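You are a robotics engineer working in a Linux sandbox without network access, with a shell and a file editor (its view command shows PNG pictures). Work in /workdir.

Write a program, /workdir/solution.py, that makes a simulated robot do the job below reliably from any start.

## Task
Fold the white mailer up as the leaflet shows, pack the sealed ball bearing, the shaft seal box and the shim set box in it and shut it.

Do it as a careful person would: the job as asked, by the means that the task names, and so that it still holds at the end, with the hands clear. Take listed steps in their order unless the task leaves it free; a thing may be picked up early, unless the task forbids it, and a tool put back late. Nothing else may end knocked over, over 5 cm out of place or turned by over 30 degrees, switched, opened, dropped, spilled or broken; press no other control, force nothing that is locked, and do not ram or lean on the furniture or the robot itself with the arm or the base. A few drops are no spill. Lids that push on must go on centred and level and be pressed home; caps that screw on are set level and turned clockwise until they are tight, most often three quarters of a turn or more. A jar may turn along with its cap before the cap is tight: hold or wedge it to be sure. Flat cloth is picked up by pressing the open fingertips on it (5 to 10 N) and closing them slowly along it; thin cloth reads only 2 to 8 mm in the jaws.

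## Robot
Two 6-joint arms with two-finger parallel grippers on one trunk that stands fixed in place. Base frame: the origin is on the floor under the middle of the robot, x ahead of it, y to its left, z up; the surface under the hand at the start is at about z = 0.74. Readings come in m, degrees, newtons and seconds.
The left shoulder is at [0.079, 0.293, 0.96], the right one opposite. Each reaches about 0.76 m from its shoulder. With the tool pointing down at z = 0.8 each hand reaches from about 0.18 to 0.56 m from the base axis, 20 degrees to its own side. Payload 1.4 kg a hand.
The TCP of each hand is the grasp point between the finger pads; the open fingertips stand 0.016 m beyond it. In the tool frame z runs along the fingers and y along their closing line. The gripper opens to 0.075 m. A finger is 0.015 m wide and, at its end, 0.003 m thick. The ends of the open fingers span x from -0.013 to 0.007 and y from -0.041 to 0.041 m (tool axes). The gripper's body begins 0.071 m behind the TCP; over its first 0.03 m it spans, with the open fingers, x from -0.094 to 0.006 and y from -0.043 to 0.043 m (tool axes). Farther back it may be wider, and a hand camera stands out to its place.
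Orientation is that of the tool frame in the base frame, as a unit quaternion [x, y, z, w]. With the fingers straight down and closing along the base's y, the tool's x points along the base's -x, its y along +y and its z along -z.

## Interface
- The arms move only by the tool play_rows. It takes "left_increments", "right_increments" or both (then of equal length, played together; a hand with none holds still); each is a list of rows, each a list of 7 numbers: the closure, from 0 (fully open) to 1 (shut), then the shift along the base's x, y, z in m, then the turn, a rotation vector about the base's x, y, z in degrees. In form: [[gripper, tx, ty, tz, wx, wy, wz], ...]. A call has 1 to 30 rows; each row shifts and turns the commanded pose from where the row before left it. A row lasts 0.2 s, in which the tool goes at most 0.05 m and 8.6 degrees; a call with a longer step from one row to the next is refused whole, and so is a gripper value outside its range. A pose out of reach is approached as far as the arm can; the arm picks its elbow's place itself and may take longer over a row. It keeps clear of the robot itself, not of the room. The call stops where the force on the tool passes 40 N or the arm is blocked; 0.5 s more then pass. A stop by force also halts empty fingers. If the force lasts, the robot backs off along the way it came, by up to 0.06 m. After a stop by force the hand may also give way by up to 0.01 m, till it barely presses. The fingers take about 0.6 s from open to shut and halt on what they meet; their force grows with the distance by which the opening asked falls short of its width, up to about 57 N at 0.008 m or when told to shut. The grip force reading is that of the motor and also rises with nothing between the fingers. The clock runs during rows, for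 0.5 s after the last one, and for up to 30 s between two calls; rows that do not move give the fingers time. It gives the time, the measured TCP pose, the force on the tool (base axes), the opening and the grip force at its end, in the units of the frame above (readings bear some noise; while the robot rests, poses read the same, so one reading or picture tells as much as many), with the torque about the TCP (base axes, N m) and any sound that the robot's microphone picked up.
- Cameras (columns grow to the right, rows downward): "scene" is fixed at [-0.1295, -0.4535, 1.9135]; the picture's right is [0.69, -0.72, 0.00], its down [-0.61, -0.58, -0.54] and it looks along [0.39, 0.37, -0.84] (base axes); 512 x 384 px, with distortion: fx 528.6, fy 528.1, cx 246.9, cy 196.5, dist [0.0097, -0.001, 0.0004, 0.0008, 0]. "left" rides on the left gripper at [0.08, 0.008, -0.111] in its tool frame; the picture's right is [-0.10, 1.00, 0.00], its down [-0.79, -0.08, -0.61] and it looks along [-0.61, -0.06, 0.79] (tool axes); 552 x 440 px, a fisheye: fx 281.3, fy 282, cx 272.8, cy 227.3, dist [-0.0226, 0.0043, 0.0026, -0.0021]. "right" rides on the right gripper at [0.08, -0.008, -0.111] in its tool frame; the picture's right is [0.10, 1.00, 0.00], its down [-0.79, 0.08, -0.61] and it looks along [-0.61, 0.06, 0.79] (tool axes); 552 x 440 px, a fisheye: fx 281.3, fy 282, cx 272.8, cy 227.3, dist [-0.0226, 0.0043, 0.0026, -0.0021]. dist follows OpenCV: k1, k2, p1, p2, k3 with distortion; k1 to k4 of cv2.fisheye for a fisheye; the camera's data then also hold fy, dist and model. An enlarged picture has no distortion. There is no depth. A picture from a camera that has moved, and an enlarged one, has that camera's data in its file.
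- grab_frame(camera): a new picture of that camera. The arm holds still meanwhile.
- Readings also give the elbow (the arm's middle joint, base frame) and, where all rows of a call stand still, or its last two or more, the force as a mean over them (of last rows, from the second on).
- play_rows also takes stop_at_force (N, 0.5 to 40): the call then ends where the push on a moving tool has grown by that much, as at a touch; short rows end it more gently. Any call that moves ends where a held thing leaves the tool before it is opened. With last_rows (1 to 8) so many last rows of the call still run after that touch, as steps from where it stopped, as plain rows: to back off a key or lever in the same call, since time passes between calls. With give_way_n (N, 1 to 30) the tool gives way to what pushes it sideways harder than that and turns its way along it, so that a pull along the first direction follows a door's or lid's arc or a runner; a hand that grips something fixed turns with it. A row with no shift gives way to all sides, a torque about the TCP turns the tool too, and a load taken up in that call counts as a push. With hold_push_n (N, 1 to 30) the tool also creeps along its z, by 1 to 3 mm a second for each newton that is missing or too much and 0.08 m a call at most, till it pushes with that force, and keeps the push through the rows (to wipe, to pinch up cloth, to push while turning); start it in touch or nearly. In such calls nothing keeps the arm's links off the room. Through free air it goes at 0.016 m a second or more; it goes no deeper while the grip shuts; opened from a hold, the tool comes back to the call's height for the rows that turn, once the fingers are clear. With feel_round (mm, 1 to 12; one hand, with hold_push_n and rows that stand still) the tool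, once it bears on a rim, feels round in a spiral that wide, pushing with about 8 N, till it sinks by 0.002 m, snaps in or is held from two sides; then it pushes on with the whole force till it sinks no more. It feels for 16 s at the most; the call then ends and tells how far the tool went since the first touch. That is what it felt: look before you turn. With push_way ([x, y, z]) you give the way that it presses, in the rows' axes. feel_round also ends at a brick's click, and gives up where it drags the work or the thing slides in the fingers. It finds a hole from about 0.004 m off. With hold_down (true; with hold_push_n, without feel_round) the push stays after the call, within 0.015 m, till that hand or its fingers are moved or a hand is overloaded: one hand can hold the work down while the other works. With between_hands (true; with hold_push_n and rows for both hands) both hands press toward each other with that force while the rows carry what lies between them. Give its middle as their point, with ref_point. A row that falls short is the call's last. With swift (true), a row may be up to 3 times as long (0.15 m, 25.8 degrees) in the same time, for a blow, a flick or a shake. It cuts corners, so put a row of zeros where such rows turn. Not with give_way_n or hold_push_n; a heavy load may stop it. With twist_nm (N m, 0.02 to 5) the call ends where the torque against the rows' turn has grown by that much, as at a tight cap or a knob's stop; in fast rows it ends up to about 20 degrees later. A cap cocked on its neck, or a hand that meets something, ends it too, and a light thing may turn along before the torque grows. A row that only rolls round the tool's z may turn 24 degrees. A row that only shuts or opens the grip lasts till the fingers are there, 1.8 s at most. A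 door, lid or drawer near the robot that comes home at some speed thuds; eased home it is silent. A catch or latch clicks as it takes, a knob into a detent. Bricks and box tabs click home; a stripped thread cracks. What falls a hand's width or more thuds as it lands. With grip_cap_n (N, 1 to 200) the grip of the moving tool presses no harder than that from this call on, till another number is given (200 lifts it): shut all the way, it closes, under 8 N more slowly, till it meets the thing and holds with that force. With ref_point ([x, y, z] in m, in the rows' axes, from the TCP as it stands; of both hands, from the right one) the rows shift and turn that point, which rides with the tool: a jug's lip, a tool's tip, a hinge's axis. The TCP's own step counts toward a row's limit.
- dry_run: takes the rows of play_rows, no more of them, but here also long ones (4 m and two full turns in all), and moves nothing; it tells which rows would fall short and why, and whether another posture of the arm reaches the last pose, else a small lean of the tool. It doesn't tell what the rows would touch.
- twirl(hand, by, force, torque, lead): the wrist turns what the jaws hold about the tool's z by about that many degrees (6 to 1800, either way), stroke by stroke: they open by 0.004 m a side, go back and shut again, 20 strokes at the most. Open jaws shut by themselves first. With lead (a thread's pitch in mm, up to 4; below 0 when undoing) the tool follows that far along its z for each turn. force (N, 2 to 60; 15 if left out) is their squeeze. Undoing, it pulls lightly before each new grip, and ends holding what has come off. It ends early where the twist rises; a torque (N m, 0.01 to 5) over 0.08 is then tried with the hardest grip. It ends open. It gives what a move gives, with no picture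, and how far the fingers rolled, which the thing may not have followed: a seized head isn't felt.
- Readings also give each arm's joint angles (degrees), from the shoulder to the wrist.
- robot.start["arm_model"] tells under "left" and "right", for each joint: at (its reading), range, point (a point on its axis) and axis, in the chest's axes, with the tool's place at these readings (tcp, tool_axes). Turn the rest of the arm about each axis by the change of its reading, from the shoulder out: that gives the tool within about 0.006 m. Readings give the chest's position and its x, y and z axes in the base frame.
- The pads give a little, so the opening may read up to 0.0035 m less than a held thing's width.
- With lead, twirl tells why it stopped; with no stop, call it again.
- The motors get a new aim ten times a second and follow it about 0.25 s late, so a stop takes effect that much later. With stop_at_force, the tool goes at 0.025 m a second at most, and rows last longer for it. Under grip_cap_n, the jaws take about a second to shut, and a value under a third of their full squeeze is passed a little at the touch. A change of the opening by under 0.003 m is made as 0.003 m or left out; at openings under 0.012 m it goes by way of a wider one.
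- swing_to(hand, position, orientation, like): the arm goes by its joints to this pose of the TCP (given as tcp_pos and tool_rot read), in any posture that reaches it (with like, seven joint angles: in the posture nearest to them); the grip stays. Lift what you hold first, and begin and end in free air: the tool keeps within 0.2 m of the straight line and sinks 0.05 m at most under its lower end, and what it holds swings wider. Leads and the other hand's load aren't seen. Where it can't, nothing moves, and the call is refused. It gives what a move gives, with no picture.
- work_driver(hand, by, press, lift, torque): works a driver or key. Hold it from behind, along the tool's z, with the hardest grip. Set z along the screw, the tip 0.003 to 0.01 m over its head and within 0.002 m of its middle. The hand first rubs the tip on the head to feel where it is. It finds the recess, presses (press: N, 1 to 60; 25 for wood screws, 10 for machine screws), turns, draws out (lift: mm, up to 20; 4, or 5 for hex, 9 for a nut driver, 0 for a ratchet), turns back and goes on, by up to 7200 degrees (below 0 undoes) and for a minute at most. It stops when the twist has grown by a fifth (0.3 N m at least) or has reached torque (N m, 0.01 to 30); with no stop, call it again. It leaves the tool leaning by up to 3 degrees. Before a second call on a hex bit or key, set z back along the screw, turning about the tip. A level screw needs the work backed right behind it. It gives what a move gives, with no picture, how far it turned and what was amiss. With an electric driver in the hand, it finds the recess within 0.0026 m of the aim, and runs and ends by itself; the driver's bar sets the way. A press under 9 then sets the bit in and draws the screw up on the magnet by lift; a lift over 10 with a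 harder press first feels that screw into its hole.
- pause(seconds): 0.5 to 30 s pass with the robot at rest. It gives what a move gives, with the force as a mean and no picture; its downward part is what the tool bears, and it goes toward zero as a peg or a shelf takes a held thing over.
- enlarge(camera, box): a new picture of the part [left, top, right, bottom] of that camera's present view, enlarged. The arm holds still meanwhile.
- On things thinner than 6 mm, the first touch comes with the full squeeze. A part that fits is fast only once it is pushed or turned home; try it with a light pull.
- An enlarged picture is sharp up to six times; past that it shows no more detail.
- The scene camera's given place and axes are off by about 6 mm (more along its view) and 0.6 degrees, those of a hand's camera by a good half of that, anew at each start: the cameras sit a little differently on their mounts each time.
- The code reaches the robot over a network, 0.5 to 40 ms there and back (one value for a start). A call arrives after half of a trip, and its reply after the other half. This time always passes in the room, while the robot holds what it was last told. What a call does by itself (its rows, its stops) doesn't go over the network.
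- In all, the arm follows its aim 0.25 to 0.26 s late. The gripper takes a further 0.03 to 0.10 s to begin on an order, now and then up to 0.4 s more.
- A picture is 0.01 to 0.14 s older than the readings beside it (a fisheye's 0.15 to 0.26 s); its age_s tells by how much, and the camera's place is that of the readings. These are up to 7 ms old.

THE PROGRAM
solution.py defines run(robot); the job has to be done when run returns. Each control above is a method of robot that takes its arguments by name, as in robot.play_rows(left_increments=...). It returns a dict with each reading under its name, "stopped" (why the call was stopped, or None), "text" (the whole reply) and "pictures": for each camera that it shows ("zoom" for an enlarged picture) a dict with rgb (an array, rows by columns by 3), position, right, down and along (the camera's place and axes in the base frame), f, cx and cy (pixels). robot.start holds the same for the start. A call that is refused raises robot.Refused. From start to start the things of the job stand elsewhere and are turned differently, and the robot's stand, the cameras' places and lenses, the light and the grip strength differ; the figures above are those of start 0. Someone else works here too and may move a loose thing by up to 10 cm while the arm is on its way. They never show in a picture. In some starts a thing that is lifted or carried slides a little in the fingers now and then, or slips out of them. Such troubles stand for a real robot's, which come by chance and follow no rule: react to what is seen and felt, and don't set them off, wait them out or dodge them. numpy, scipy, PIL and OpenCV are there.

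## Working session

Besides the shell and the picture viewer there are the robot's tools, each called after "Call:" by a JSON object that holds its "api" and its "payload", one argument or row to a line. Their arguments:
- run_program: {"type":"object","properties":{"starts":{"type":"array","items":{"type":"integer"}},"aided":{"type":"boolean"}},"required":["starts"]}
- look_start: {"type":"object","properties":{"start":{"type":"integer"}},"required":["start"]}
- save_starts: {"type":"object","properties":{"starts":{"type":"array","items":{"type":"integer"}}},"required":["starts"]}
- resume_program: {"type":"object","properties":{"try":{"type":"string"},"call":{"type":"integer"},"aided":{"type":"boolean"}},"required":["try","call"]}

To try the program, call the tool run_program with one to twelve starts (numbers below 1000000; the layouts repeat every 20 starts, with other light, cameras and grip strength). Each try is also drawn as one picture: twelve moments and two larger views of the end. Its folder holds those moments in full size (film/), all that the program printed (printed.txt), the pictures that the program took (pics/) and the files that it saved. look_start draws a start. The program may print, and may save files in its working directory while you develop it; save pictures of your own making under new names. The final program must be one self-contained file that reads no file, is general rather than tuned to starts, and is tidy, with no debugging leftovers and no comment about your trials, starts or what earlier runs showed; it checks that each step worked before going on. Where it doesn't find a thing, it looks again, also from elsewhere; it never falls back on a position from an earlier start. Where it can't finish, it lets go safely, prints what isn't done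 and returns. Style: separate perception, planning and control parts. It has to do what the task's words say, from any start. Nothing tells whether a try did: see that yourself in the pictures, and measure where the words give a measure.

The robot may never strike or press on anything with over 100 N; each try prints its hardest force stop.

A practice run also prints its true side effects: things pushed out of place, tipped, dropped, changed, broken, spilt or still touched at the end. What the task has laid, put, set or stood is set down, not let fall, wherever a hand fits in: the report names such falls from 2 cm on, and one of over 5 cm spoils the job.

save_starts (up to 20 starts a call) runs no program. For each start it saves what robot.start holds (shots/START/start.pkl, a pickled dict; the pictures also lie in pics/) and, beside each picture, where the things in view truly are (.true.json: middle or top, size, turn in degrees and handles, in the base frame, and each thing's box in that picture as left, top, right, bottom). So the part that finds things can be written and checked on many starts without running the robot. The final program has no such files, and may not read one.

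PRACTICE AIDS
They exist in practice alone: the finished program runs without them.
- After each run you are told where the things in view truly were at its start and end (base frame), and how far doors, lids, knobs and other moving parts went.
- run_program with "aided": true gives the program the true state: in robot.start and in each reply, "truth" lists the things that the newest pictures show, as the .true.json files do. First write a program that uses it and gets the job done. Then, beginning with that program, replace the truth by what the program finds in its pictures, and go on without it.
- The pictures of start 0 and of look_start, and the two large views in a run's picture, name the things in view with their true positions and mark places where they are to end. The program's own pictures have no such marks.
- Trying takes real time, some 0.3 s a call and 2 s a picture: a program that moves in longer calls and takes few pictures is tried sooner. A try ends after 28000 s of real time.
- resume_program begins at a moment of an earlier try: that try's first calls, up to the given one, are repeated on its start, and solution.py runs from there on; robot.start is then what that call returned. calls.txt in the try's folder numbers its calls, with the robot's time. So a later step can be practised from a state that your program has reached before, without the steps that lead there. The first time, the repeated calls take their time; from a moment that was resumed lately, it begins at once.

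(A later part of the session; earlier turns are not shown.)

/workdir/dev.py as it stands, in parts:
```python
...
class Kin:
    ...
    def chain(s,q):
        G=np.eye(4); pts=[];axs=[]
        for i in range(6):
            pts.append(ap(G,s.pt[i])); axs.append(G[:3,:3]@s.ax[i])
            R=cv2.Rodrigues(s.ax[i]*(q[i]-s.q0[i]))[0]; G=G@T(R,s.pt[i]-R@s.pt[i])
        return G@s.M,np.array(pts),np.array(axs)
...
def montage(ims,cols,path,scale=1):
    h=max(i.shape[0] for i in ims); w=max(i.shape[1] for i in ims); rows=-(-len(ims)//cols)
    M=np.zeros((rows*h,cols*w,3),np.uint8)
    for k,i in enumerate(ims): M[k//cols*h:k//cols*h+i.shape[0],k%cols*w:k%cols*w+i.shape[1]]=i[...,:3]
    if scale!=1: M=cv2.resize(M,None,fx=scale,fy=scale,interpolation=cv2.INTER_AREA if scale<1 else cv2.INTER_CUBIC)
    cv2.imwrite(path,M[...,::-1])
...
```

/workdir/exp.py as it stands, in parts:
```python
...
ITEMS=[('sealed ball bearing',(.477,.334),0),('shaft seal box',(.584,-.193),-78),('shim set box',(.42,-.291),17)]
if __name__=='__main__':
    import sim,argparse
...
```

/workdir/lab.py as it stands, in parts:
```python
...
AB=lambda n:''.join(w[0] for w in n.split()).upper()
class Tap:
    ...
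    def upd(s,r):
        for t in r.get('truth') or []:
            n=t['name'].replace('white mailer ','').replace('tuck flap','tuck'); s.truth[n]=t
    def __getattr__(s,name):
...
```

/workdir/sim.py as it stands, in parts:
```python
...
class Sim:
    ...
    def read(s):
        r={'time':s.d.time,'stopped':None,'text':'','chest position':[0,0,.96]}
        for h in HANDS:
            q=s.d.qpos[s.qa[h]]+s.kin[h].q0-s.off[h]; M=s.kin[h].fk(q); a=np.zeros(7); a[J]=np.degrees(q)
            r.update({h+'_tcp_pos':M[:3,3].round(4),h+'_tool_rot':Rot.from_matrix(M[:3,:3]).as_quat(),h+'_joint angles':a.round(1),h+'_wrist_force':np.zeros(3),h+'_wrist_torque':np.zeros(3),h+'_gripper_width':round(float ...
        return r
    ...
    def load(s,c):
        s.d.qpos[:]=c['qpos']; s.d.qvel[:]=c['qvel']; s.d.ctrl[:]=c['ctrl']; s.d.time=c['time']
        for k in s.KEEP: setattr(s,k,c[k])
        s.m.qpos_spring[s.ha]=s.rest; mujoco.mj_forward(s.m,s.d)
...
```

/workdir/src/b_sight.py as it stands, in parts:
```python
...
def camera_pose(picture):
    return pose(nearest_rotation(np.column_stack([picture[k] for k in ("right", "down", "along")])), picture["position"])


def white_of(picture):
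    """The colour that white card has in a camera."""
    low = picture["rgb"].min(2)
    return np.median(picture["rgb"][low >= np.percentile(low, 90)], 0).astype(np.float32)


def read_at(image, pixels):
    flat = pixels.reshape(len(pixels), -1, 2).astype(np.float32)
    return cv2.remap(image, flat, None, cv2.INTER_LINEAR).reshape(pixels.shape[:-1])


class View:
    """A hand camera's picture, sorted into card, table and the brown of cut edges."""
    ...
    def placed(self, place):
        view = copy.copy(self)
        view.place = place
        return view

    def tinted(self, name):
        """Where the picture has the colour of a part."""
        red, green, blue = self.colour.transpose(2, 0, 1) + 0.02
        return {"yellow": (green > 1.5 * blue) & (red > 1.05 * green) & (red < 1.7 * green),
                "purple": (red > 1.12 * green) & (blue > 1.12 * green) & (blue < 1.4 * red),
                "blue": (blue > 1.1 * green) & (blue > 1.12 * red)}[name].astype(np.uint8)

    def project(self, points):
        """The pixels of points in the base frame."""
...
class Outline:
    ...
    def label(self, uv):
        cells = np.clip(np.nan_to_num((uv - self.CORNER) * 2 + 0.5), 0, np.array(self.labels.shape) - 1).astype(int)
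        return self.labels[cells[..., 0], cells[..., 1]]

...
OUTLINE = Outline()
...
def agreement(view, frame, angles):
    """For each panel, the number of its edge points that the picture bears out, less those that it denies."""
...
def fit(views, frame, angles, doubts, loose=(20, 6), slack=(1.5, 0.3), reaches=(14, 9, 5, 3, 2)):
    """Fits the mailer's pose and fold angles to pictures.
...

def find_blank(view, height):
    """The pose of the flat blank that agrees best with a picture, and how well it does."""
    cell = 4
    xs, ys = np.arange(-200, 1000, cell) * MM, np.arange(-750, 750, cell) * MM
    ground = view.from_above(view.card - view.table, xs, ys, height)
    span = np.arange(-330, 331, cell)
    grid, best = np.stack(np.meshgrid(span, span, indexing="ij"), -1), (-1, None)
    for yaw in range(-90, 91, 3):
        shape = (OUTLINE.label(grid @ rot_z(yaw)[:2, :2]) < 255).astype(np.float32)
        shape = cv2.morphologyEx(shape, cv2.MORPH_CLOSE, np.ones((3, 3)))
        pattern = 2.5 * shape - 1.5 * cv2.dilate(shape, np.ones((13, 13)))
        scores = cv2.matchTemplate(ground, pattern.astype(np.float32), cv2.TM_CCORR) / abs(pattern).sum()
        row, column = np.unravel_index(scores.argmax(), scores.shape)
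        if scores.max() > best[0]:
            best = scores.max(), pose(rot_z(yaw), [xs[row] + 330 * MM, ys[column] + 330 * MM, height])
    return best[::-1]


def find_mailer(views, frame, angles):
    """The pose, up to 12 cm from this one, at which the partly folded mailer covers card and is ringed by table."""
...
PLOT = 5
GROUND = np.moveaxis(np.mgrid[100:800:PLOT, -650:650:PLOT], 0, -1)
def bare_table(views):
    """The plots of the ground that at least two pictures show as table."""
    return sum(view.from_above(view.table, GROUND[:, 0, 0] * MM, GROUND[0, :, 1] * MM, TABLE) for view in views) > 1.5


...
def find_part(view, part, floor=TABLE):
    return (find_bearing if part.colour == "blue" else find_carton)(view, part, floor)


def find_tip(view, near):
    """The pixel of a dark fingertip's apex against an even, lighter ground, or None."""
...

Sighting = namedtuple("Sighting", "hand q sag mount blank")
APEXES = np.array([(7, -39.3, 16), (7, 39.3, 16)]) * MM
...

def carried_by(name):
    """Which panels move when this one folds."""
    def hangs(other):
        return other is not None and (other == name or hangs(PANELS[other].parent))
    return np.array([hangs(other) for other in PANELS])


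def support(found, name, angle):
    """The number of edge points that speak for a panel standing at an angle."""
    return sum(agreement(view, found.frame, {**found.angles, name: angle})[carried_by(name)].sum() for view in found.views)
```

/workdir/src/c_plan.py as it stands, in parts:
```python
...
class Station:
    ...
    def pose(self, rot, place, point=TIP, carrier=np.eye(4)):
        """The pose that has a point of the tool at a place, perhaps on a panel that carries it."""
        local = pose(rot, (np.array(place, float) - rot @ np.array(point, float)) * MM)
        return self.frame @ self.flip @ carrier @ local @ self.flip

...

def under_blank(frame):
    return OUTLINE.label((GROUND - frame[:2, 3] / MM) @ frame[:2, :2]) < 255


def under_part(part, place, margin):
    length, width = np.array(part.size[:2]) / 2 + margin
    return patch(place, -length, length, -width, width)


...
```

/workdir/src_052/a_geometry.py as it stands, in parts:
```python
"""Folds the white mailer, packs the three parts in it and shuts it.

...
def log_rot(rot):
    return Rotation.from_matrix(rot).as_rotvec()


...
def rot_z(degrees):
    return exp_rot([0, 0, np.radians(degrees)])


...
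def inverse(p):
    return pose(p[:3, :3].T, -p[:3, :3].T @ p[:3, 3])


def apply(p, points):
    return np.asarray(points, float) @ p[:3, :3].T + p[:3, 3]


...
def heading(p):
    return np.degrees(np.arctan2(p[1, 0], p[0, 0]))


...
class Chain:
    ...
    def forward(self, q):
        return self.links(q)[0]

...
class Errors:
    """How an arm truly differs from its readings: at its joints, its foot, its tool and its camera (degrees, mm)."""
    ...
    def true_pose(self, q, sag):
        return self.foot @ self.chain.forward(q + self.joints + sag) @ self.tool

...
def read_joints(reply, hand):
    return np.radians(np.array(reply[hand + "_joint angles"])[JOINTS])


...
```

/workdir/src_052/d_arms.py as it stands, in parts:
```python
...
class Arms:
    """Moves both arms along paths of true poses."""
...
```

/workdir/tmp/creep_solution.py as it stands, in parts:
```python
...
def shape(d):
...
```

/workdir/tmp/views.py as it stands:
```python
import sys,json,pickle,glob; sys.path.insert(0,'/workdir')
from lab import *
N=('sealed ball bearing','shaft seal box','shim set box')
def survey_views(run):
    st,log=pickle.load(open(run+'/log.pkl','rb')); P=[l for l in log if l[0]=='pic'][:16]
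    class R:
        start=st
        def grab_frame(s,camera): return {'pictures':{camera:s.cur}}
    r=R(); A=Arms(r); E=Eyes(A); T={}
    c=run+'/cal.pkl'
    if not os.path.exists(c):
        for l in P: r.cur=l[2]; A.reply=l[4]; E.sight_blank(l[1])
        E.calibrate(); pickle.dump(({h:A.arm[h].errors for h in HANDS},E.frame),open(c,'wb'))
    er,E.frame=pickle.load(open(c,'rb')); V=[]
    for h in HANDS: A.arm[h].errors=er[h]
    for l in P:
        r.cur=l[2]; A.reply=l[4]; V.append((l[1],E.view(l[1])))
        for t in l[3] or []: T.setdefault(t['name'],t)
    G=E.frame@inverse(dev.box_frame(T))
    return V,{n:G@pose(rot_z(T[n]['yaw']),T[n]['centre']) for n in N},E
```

View /workdir/tmp/a.png

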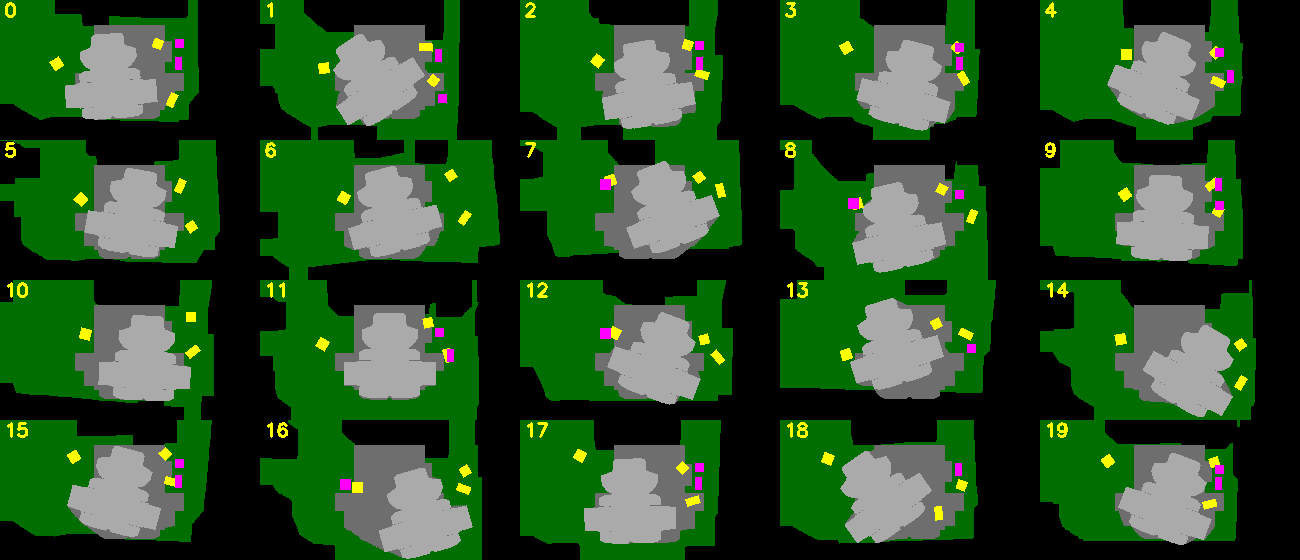

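```bash
cd /workdir && cat > src/e_eyes.py <<'E'


class Eyes:
    """What is known of the mailer, the parts and the table, kept up to date with the hand cameras."""

    def __init__(self, arms):
        self.arms = arms
        self.white = {}
        self.frame = None
        self.angles = {name: 0.0 for name in PANELS if name != "floor"}
        self.parts = {}
        self.packed = set()
        self.table = None
        self.views = []

    def shoot(self, hand):
        picture = self.arms.robot.grab_frame(camera=hand)["pictures"][hand]
        arm, q = self.arms.arm[hand], read_joints(self.arms.reply, hand)
        self.white.setdefault(hand, white_of(picture))
        return Shot(hand, q, arm.chain.sag(q), View(picture, inverse(arm.chain.forward(q)) @ camera_pose(picture), self.white[hand]))

    def view(self, shot):
        """A picture, placed where the camera truly was."""
        errors = self.arms.arm[shot.hand].errors
        return shot.lens.placed(errors.true_pose(shot.q, shot.sag) @ shot.lens.place @ errors.camera)

    def sight_blank(self, shot):
        """Where a camera sees the flat blank, in its own frame, or None."""
        view = self.view(shot)
        best = max((fit([view], frame, {}, {}, (0.01, 0.01), (20, 4), (30, 20, 14, 9, 5, 3, 2))
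                    for frame in (find_blank(view), self.frame) if frame is not None), key=lambda found: found.matched)
        if best.matched < 90 or best.spread[3:6].max() > 2.5:
            return None
        blank = inverse(best.views[0].place) @ best.frame
        if self.frame is None:
            self.frame = view.place @ blank
        return blank

    def learn(self, sightings):
        """Corrects both arms by pictures with the blank in them, maps the table, and tells whether the pictures agree."""
        seen = [(shot, blank) for shot, blank in sightings if blank is not None]
        if any(sum(shot.hand == hand for shot, _ in seen) < 5 for hand in HANDS):
            return False
        errors, self.frame, scatter = calibrate({hand: arm.chain for hand, arm in self.arms.arm.items()}, seen, self.frame)
        if scatter > 2:
            return False
        for hand in HANDS:
            self.arms.arm[hand].errors = errors[hand]
        views = [self.view(shot) for shot, _ in sightings]
        self.table = bare_table(views) | under_blank(self.frame, 8)
        for part in PARTS:
            if self.sight(part, views):
                self.table |= under_part(part, self.parts[part], 12)
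        return True

    def look(self, expect):
        """Updates the mailer and the parts from new pictures, and tells whether they showed the mailer.

        expect holds the angles that the last step should have left."""
        views = [self.view(self.shoot(hand)) for hand in HANDS]
        found = read_mailer(views, self.frame, self.angles, expect)
        if merit(found) < 0.55:
            moved = read_mailer(views, find_mailer(views, self.frame, found.angles), self.angles, expect)
            found = max(found, moved, key=merit)
        self.last = found
        if merit(found) < 0.3 or found.matched < 120 or found.spread[:2].max() > 2.5:
            return False
        self.frame, self.angles, self.views = found.frame, found.angles, found.views
        for part in PARTS:
            if part not in self.packed:
                self.sight(part, views)
        return True

    def sight(self, part, views):
        """Notes where a part lies if a picture shows all of it, and tells whether one does."""
        place, score = max((find_part(view, part) for view in views), key=lambda found: found[1])
        if score > 0.72:
            self.parts[part] = place
        return score > 0.72

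    def others(self, part):
        """The plots of the table on which the other parts lie."""
        plots = np.zeros(GROUND.shape[:2], bool)
        for other, place in self.parts.items():
            if other != part:
                plots |= under_part(other, place, 0)
        return plots

    def in_box(self, part):
        """Whether the last look showed the colour of a part inside the mailer."""
        u, v = np.meshgrid(np.arange(-56, 57, 2), np.arange(-86, 87, 2))
        points = apply(self.frame, np.stack([u, v, np.full(u.shape, CARD + part.size[2])], -1) * MM)
        return sum(read_at(view.tinted(part.colour), view.project(points)).sum() for view in self.views) > 25
E
python3 - <<'E'
p='/workdir/src/b_sight.py'; s=open(p).read()
s=s.replace('''def find_blank(view, height):
    """The pose of the flat blank that agrees best with a picture, and how well it does."""''','''def find_blank(view):
    """The pose of the flat blank that agrees best with a picture."""''').replace("view.card - view.table, xs, ys, height)","view.card - view.table, xs, ys, TABLE)").replace("ys[column] + 330 * MM, height])\n    return best[::-1]","ys[column] + 330 * MM, TABLE])\n    return best[1]")
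a=s.index('Sighting = namedtuple')
s=s[:a]+'''# A picture from a hand: the arm's joints and their sag, and the view placed in the tool's frame.
Shot = namedtuple("Shot", "hand q sag lens")
APEXES = np.array([(7, -39.3, 16), (7, 39.3, 16)]) * MM


def find_tips(lenses):
    """The pixels of both open fingertips, from several pictures of one camera."""
    found = [[find_tip(lens, near) for lens in lenses] for near in lenses[0].project(APEXES)]
    return np.array([np.median([tip for tip in tips if tip is not None] or [[np.nan] * 2], 0) for tips in found])


def calibrate(chains, sightings, frame):
    """The errors of both arms and the blank's pose that explain shots of the blank, and how far these scatter."""
    lenses = {hand: [shot.lens for shot, _ in sightings if shot.hand == hand] for hand in HANDS}
    tips = {hand: find_tips(lenses[hand]) for hand in HANDS}

    def state(x):
        errors = {hand: Errors(chains[hand], part * Errors.DOUBT) for hand, part in zip(HANDS, np.split(x[3:], 2))}
        return errors, pose(rot_z(heading(frame) + 5 * x[2]), [*frame[:2, 3] + 30 * MM * x[:2], TABLE])

    def misses(x):
        errors, place = state(x)
        found = [x]
        for shot, blank in sightings:
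            felt = errors[shot.hand].true_pose(shot.q, shot.sag)
            seen = place @ inverse(shot.lens.place @ errors[shot.hand].camera @ blank)
            found += [apply(felt - seen, np.array(TIP) * MM) / MM, log_rot(felt[:3, :3] @ seen[:3, :3].T) / np.radians(0.2)]
        for hand in HANDS:
            lens = lenses[hand][-1]
            found.append(np.nan_to_num(lens.placed(lens.place @ errors[hand].camera).project(APEXES) - tips[hand]).ravel() / 0.6)
        return np.concatenate(found)

    first = least_squares(misses, np.zeros(3 + 2 * len(Errors.DOUBT)), max_nfev=6)
    best = least_squares(misses, first.x, loss="soft_l1", f_scale=2, max_nfev=6)
    return *state(best.x), np.sqrt(np.mean(best.fun[len(best.x):] ** 2))
'''
s=s.replace('''def find_blank(view):''','''def carried_by(name):
    """Which panels move when this one folds."""
    def hangs(other):
        return other is not None and (other == name or hangs(PANELS[other].parent))
    return np.array([hangs(other) for other in PANELS])


def support(found, changes, panels=slice(None)):
    """The number of edge points that speak for some panels, with some fold angles changed."""
    return sum(agreement(view, found.frame, {**found.angles, **changes})[panels].sum() for view in found.views)


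def merit(found):
    """The share of the edges in view that the pictures bear out."""
    return support(found, {}) / (1 + sum(len(OUTLINE.seen(view, found.frame, found.angles).panel) for view in found.views))


def read_mailer(views, frame, angles, expect):
    """Fits the mailer from the angles that a step should have left, and checks each of these against all others."""
    sprung = [name for name, angle in angles.items() if angle not in (0, 90)]
    doubts = {**dict.fromkeys(sprung, 3), **dict.fromkeys(expect, 8)}
    found = fit(views, frame, {**angles, **expect}, doubts)
    if support(found, angles) > support(found, {}) + 20:
        found = fit(views, frame, angles, doubts)
    for name, angle in expect.items():
        choices = [found.angles[name], *range(min(angle - 40, -15), max(angle + 40, 15), 3)]
        scores = [support(found, {name: choice}, carried_by(name)) for choice in choices]
        if max(scores) > scores[0] + 0.2 * abs(scores[0]) + 5:
            found = fit(views, found.frame, {**found.angles, name: choices[np.argmax(scores)]}, doubts)
    return found


def find_blank(view):''')
open(p,'w').write(s)
p='/workdir/src/c_plan.py'; s=open(p).read()
s=s.replace('''def under_blank(frame):
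    return OUTLINE.label((GROUND - frame[:2, 3] / MM) @ frame[:2, :2]) < 255
''','''def under_blank(frame, margin=0):
    plots = (OUTLINE.label((GROUND - frame[:2, 3] / MM) @ frame[:2, :2]) < 255).astype(np.uint8)
    return cv2.dilate(plots, np.ones((1 + 2 * round(margin / PLOT),) * 2)) > 0
''')
open(p,'w').write(s)
E
cat > tmp/rl.py <<'E'
"""replays the looks of runs"""
from views import *
def looks(run):
    st,log=pickle.load(open(run+'/log.pkl','rb')); n0=st.get('n0',0); A=Arms(type('R',(),dict(start=st)))
    for n,(frame,angles,a,k),places,errors,white in pickle.load(open(run+'/looks.pkl','rb')):
        V=[]; T={}
        for l in log[:n-n0]:
            if l[0]=='pic':
                for t in l[3] or []: T[t['name'].replace('white mailer ','').replace('tuck flap','tuck')]=t
        for l in log[n-n0-2:n-n0]:
            h=l[1]; arm=A.arm[h]; q=read_joints(l[4],h); mount=inverse(arm.chain.forward(q))@camera_pose(l[2])
            V.append(View(l[2],errors[h].true_pose(q,arm.chain.sag(q))@mount@errors[h].camera,white[h]))
        yield n,V,frame,angles,(a[0] if a else {}),T
if __name__=='__main__':
  for r in sys.argv[1:]:
   for run in sorted(glob.glob(f'/workdir/runs/{r}*')):
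    for n,V,frame,angles,expect,T in looks(run):
        t=time.process_time(); f=read_mailer(V,frame,angles,expect); t1=time.process_time()
        off=pose(place=[.06,-.07,0])@frame@pose(rot_z(14)); g=read_mailer(V,off,angles,expect); t2=time.process_time(); w=inverse(f.frame)@find_mailer(V,off,f.angles); t3=time.process_time()
        print(run[-11:],n,f'merit {merit(f):.2f} m{f.matched} wrong {merit(g):.2f} m{g.matched} wide {w[:2,3]/MM} {heading(w):.0f} {t1-t:.1f}s {t3-t2:.1f}s',' '.join(f"{AB(k)}={x:.0f}/{T.get(k,{}).get('now',0):.0f}" for k,x in f.angles.items() if k in expect or (k in T and abs(x-T[k].get('now',0))>5)))
E
cd tmp && python3 rl.py 036_start6 046 047 049 050 051 052
```

```text
/036_start6 34 merit 0.82 m667 wrong -0.17 m34 wide [-3.  7.] -2 0.1s 2.6s 
/036_start6 54 merit 0.78 m651 wrong -0.12 m63 wide [3. 2.] 2 0.6s 2.4s RLW=51/0
/036_start6 85 merit 0.57 m520 wrong -0.07 m34 wide [-3.  1.] -1 2.3s 2.4s BW=78/-0 L=-55/-0 LBE=-15/-16 RBE=-18/-19 RLW=36/39
/036_start6 95 merit 0.59 m531 wrong -0.08 m26 wide [-0. -4.] 1 0.1s 2.4s BW=75/-0 L=-56/-0 RLW=-82/39
/036_start6 108 merit 0.58 m521 wrong -0.05 m32 wide [3. 3.] -2 0.4s 2.4s FW=18/0 BW=74/-0 L=-57/-0 RLW=-82/39
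/036_start6 127 merit 0.44 m431 wrong -0.10 m16 wide [3. 1.] 1 1.5s 2.3s FW=86/0 BW=74/-0 L=-57/-0 LFE=-12/-12 RFE=-11/-12 RLW=-84/39
/036_start6 158 merit 0.45 m430 wrong -0.18 m30 wide [-3.  3.] -2 1.2s 2.2s FW=86/0 BW=70/-0 L=-64/-0 RFE=84/84 RBE=84/83 RLW=-84/43
/036_start6 186 merit 0.48 m443 wrong -0.17 m30 wide [-2.  8.] 1 1.1s 2.3s FW=87/0 BW=70/-0 L=-64/-0 LFE=84/83 LBE=84/83 RLW=-84/43
/036_start6 235 merit 0.54 m389 wrong -0.22 m25 wide [-0. -1.] 0 1.9s 2.3s L=-64/-0 LOW=62/60 LWT=0/40 LIW=44/2 RLW=-84/43
046_start11 218 merit 0.46 m358 wrong -0.08 m23 wide [-2. -1.] 2 1.1s 2.2s FW=89/0 BW=89/0 RLW=-86/42
047_start11 264 merit 0.39 m264 wrong -0.13 m11 wide [ 2. -2.] -1 1.2s 2.0s FW=91/89 BW=87/0
049_start11 281 merit 0.34 m309 wrong -0.22 m25 wide [11.  3.] 14 0.2s 1.9s 
049_start11 299 merit 0.35 m301 wrong -0.22 m23 wide [3. 3.] 10 0.2s 2.2s 
049_start11 321 merit 0.34 m298 wrong -0.21 m21 wide [-11.   0.] 10 0.2s 2.0s 
049_start11 336 merit 0.37 m325 wrong -0.19 m33 wide [-16.  -1.] 14 1.0s 2.3s L=-66/-66 LLW=81/81
049_start11 351 merit 0.37 m346 wrong -0.22 m37 wide [-18.  -3.] 10 1.1s 2.0s L=-63/-64 RLW=79/79
050_start11 373 merit 0.41 m318 wrong -0.20 m20 wide [-3.  0.] -2 0.9s 1.7s L=-10/-15 T=61/62
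051_start11 439 merit 0.29 m218 wrong 0.29 m194 wide [-4. -1.] -0 1.2s 1.8s L=99/50 T=90/74 LLW=80/88 RLW=79/88
052_start11 437 merit 0.38 m286 wrong -0.49 m0 wide [-2. -1.] 2 1.2s 1.8s L=87/91 T=90/89 LLW=81/89 RLW=79/89
```

```bash
cd /workdir/tmp && cat > rl2.py <<'E'
from rl import *
ims=[]
for run in ('051_start11','052_start11'):
    for n,V,frame,angles,expect,T in looks('/workdir/runs/'+run):
        angles={**angles,'left lid wing':88,'right lid wing':88}
        f=fit(V,frame,{**angles,'lid':89,'tuck':90},{'lid':3}); print(run,f.frame[:2,3]/MM,merit(f))
        for t in (65,75,85,95): print(t,np.array([support(f,{'lid':l,'tuck':t},carried_by('lid')) for l in range(30,96,3)]))
        for v in f.views:
            im=np.clip(v.colour*220,0,255).astype(np.uint8); e=OUTLINE.seen(v,f.frame,{**f.angles,'lid':T['lid']['now'],'tuck':T['tuck']['now']})
            for p,c in zip(e.pixels,e.cut): cv2.circle(im,tuple(int(round(x)) for x in p),0,(255,0,0) if c else (0,0,255))
            ims.append(im[40:340,100:450])
dev.montage(ims,4,'/workdir/tmp/a.png',1.1)
E
python3 rl2.py
```

```text
051_start11 [368.  -2.] 0.2856003326973366
65 [ 13.  64.  45.  46.  53.  60.  77.  95. 155. 183. 156. 127.  81.  63.  59.  56.  63.  63.  81.  92.  92.  88.]
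75 [ 26.  75.  60.  63.  76. 101. 127. 123. 114. 107.  94.  82.  79.  74.  70.  84.  85.  86.  98.  97.  94.  88.]
85 [ 18.  64.  45.  45.  56.  79. 110. 112. 108. 109. 100.  95.  87.  85.  84.  90. 103. 102.  97.  95.  92.  88.]
95 [ 18.  64.  46.  50.  62.  83. 106. 115. 112. 115. 111. 101.  97.  95.  99. 104. 100.  95.  93.  92.  92.  88.]
052_start11 [349.   7.] 0.3635801193323823
65 [ 31.  25.  23.  17.  16.  10.   5.   1.  -5.  -9.  -4.  -3.  -1.   8.  38.  43.  38.  70.  86. 140. 104.  84.]
75 [ 23.  17.  13.   8.   7.   6.   3.   3.   1.   7.  42.  43.  46.  77.  73.  51.  74.  93. 122. 142. 101.  85.]
85 [ 18.  15.  18.  12.  11.  11.   7.  35.  42.  45.  78.  80.  53.  49.  52.  86. 121. 122. 117. 153. 100.  85.]
95 [ 24.  19.  18.  15.  34.  37.  44.  76.  81.  65.  67.  64.  80.  80.  80.  93. 115. 118. 140. 151.  99.  85.]
```

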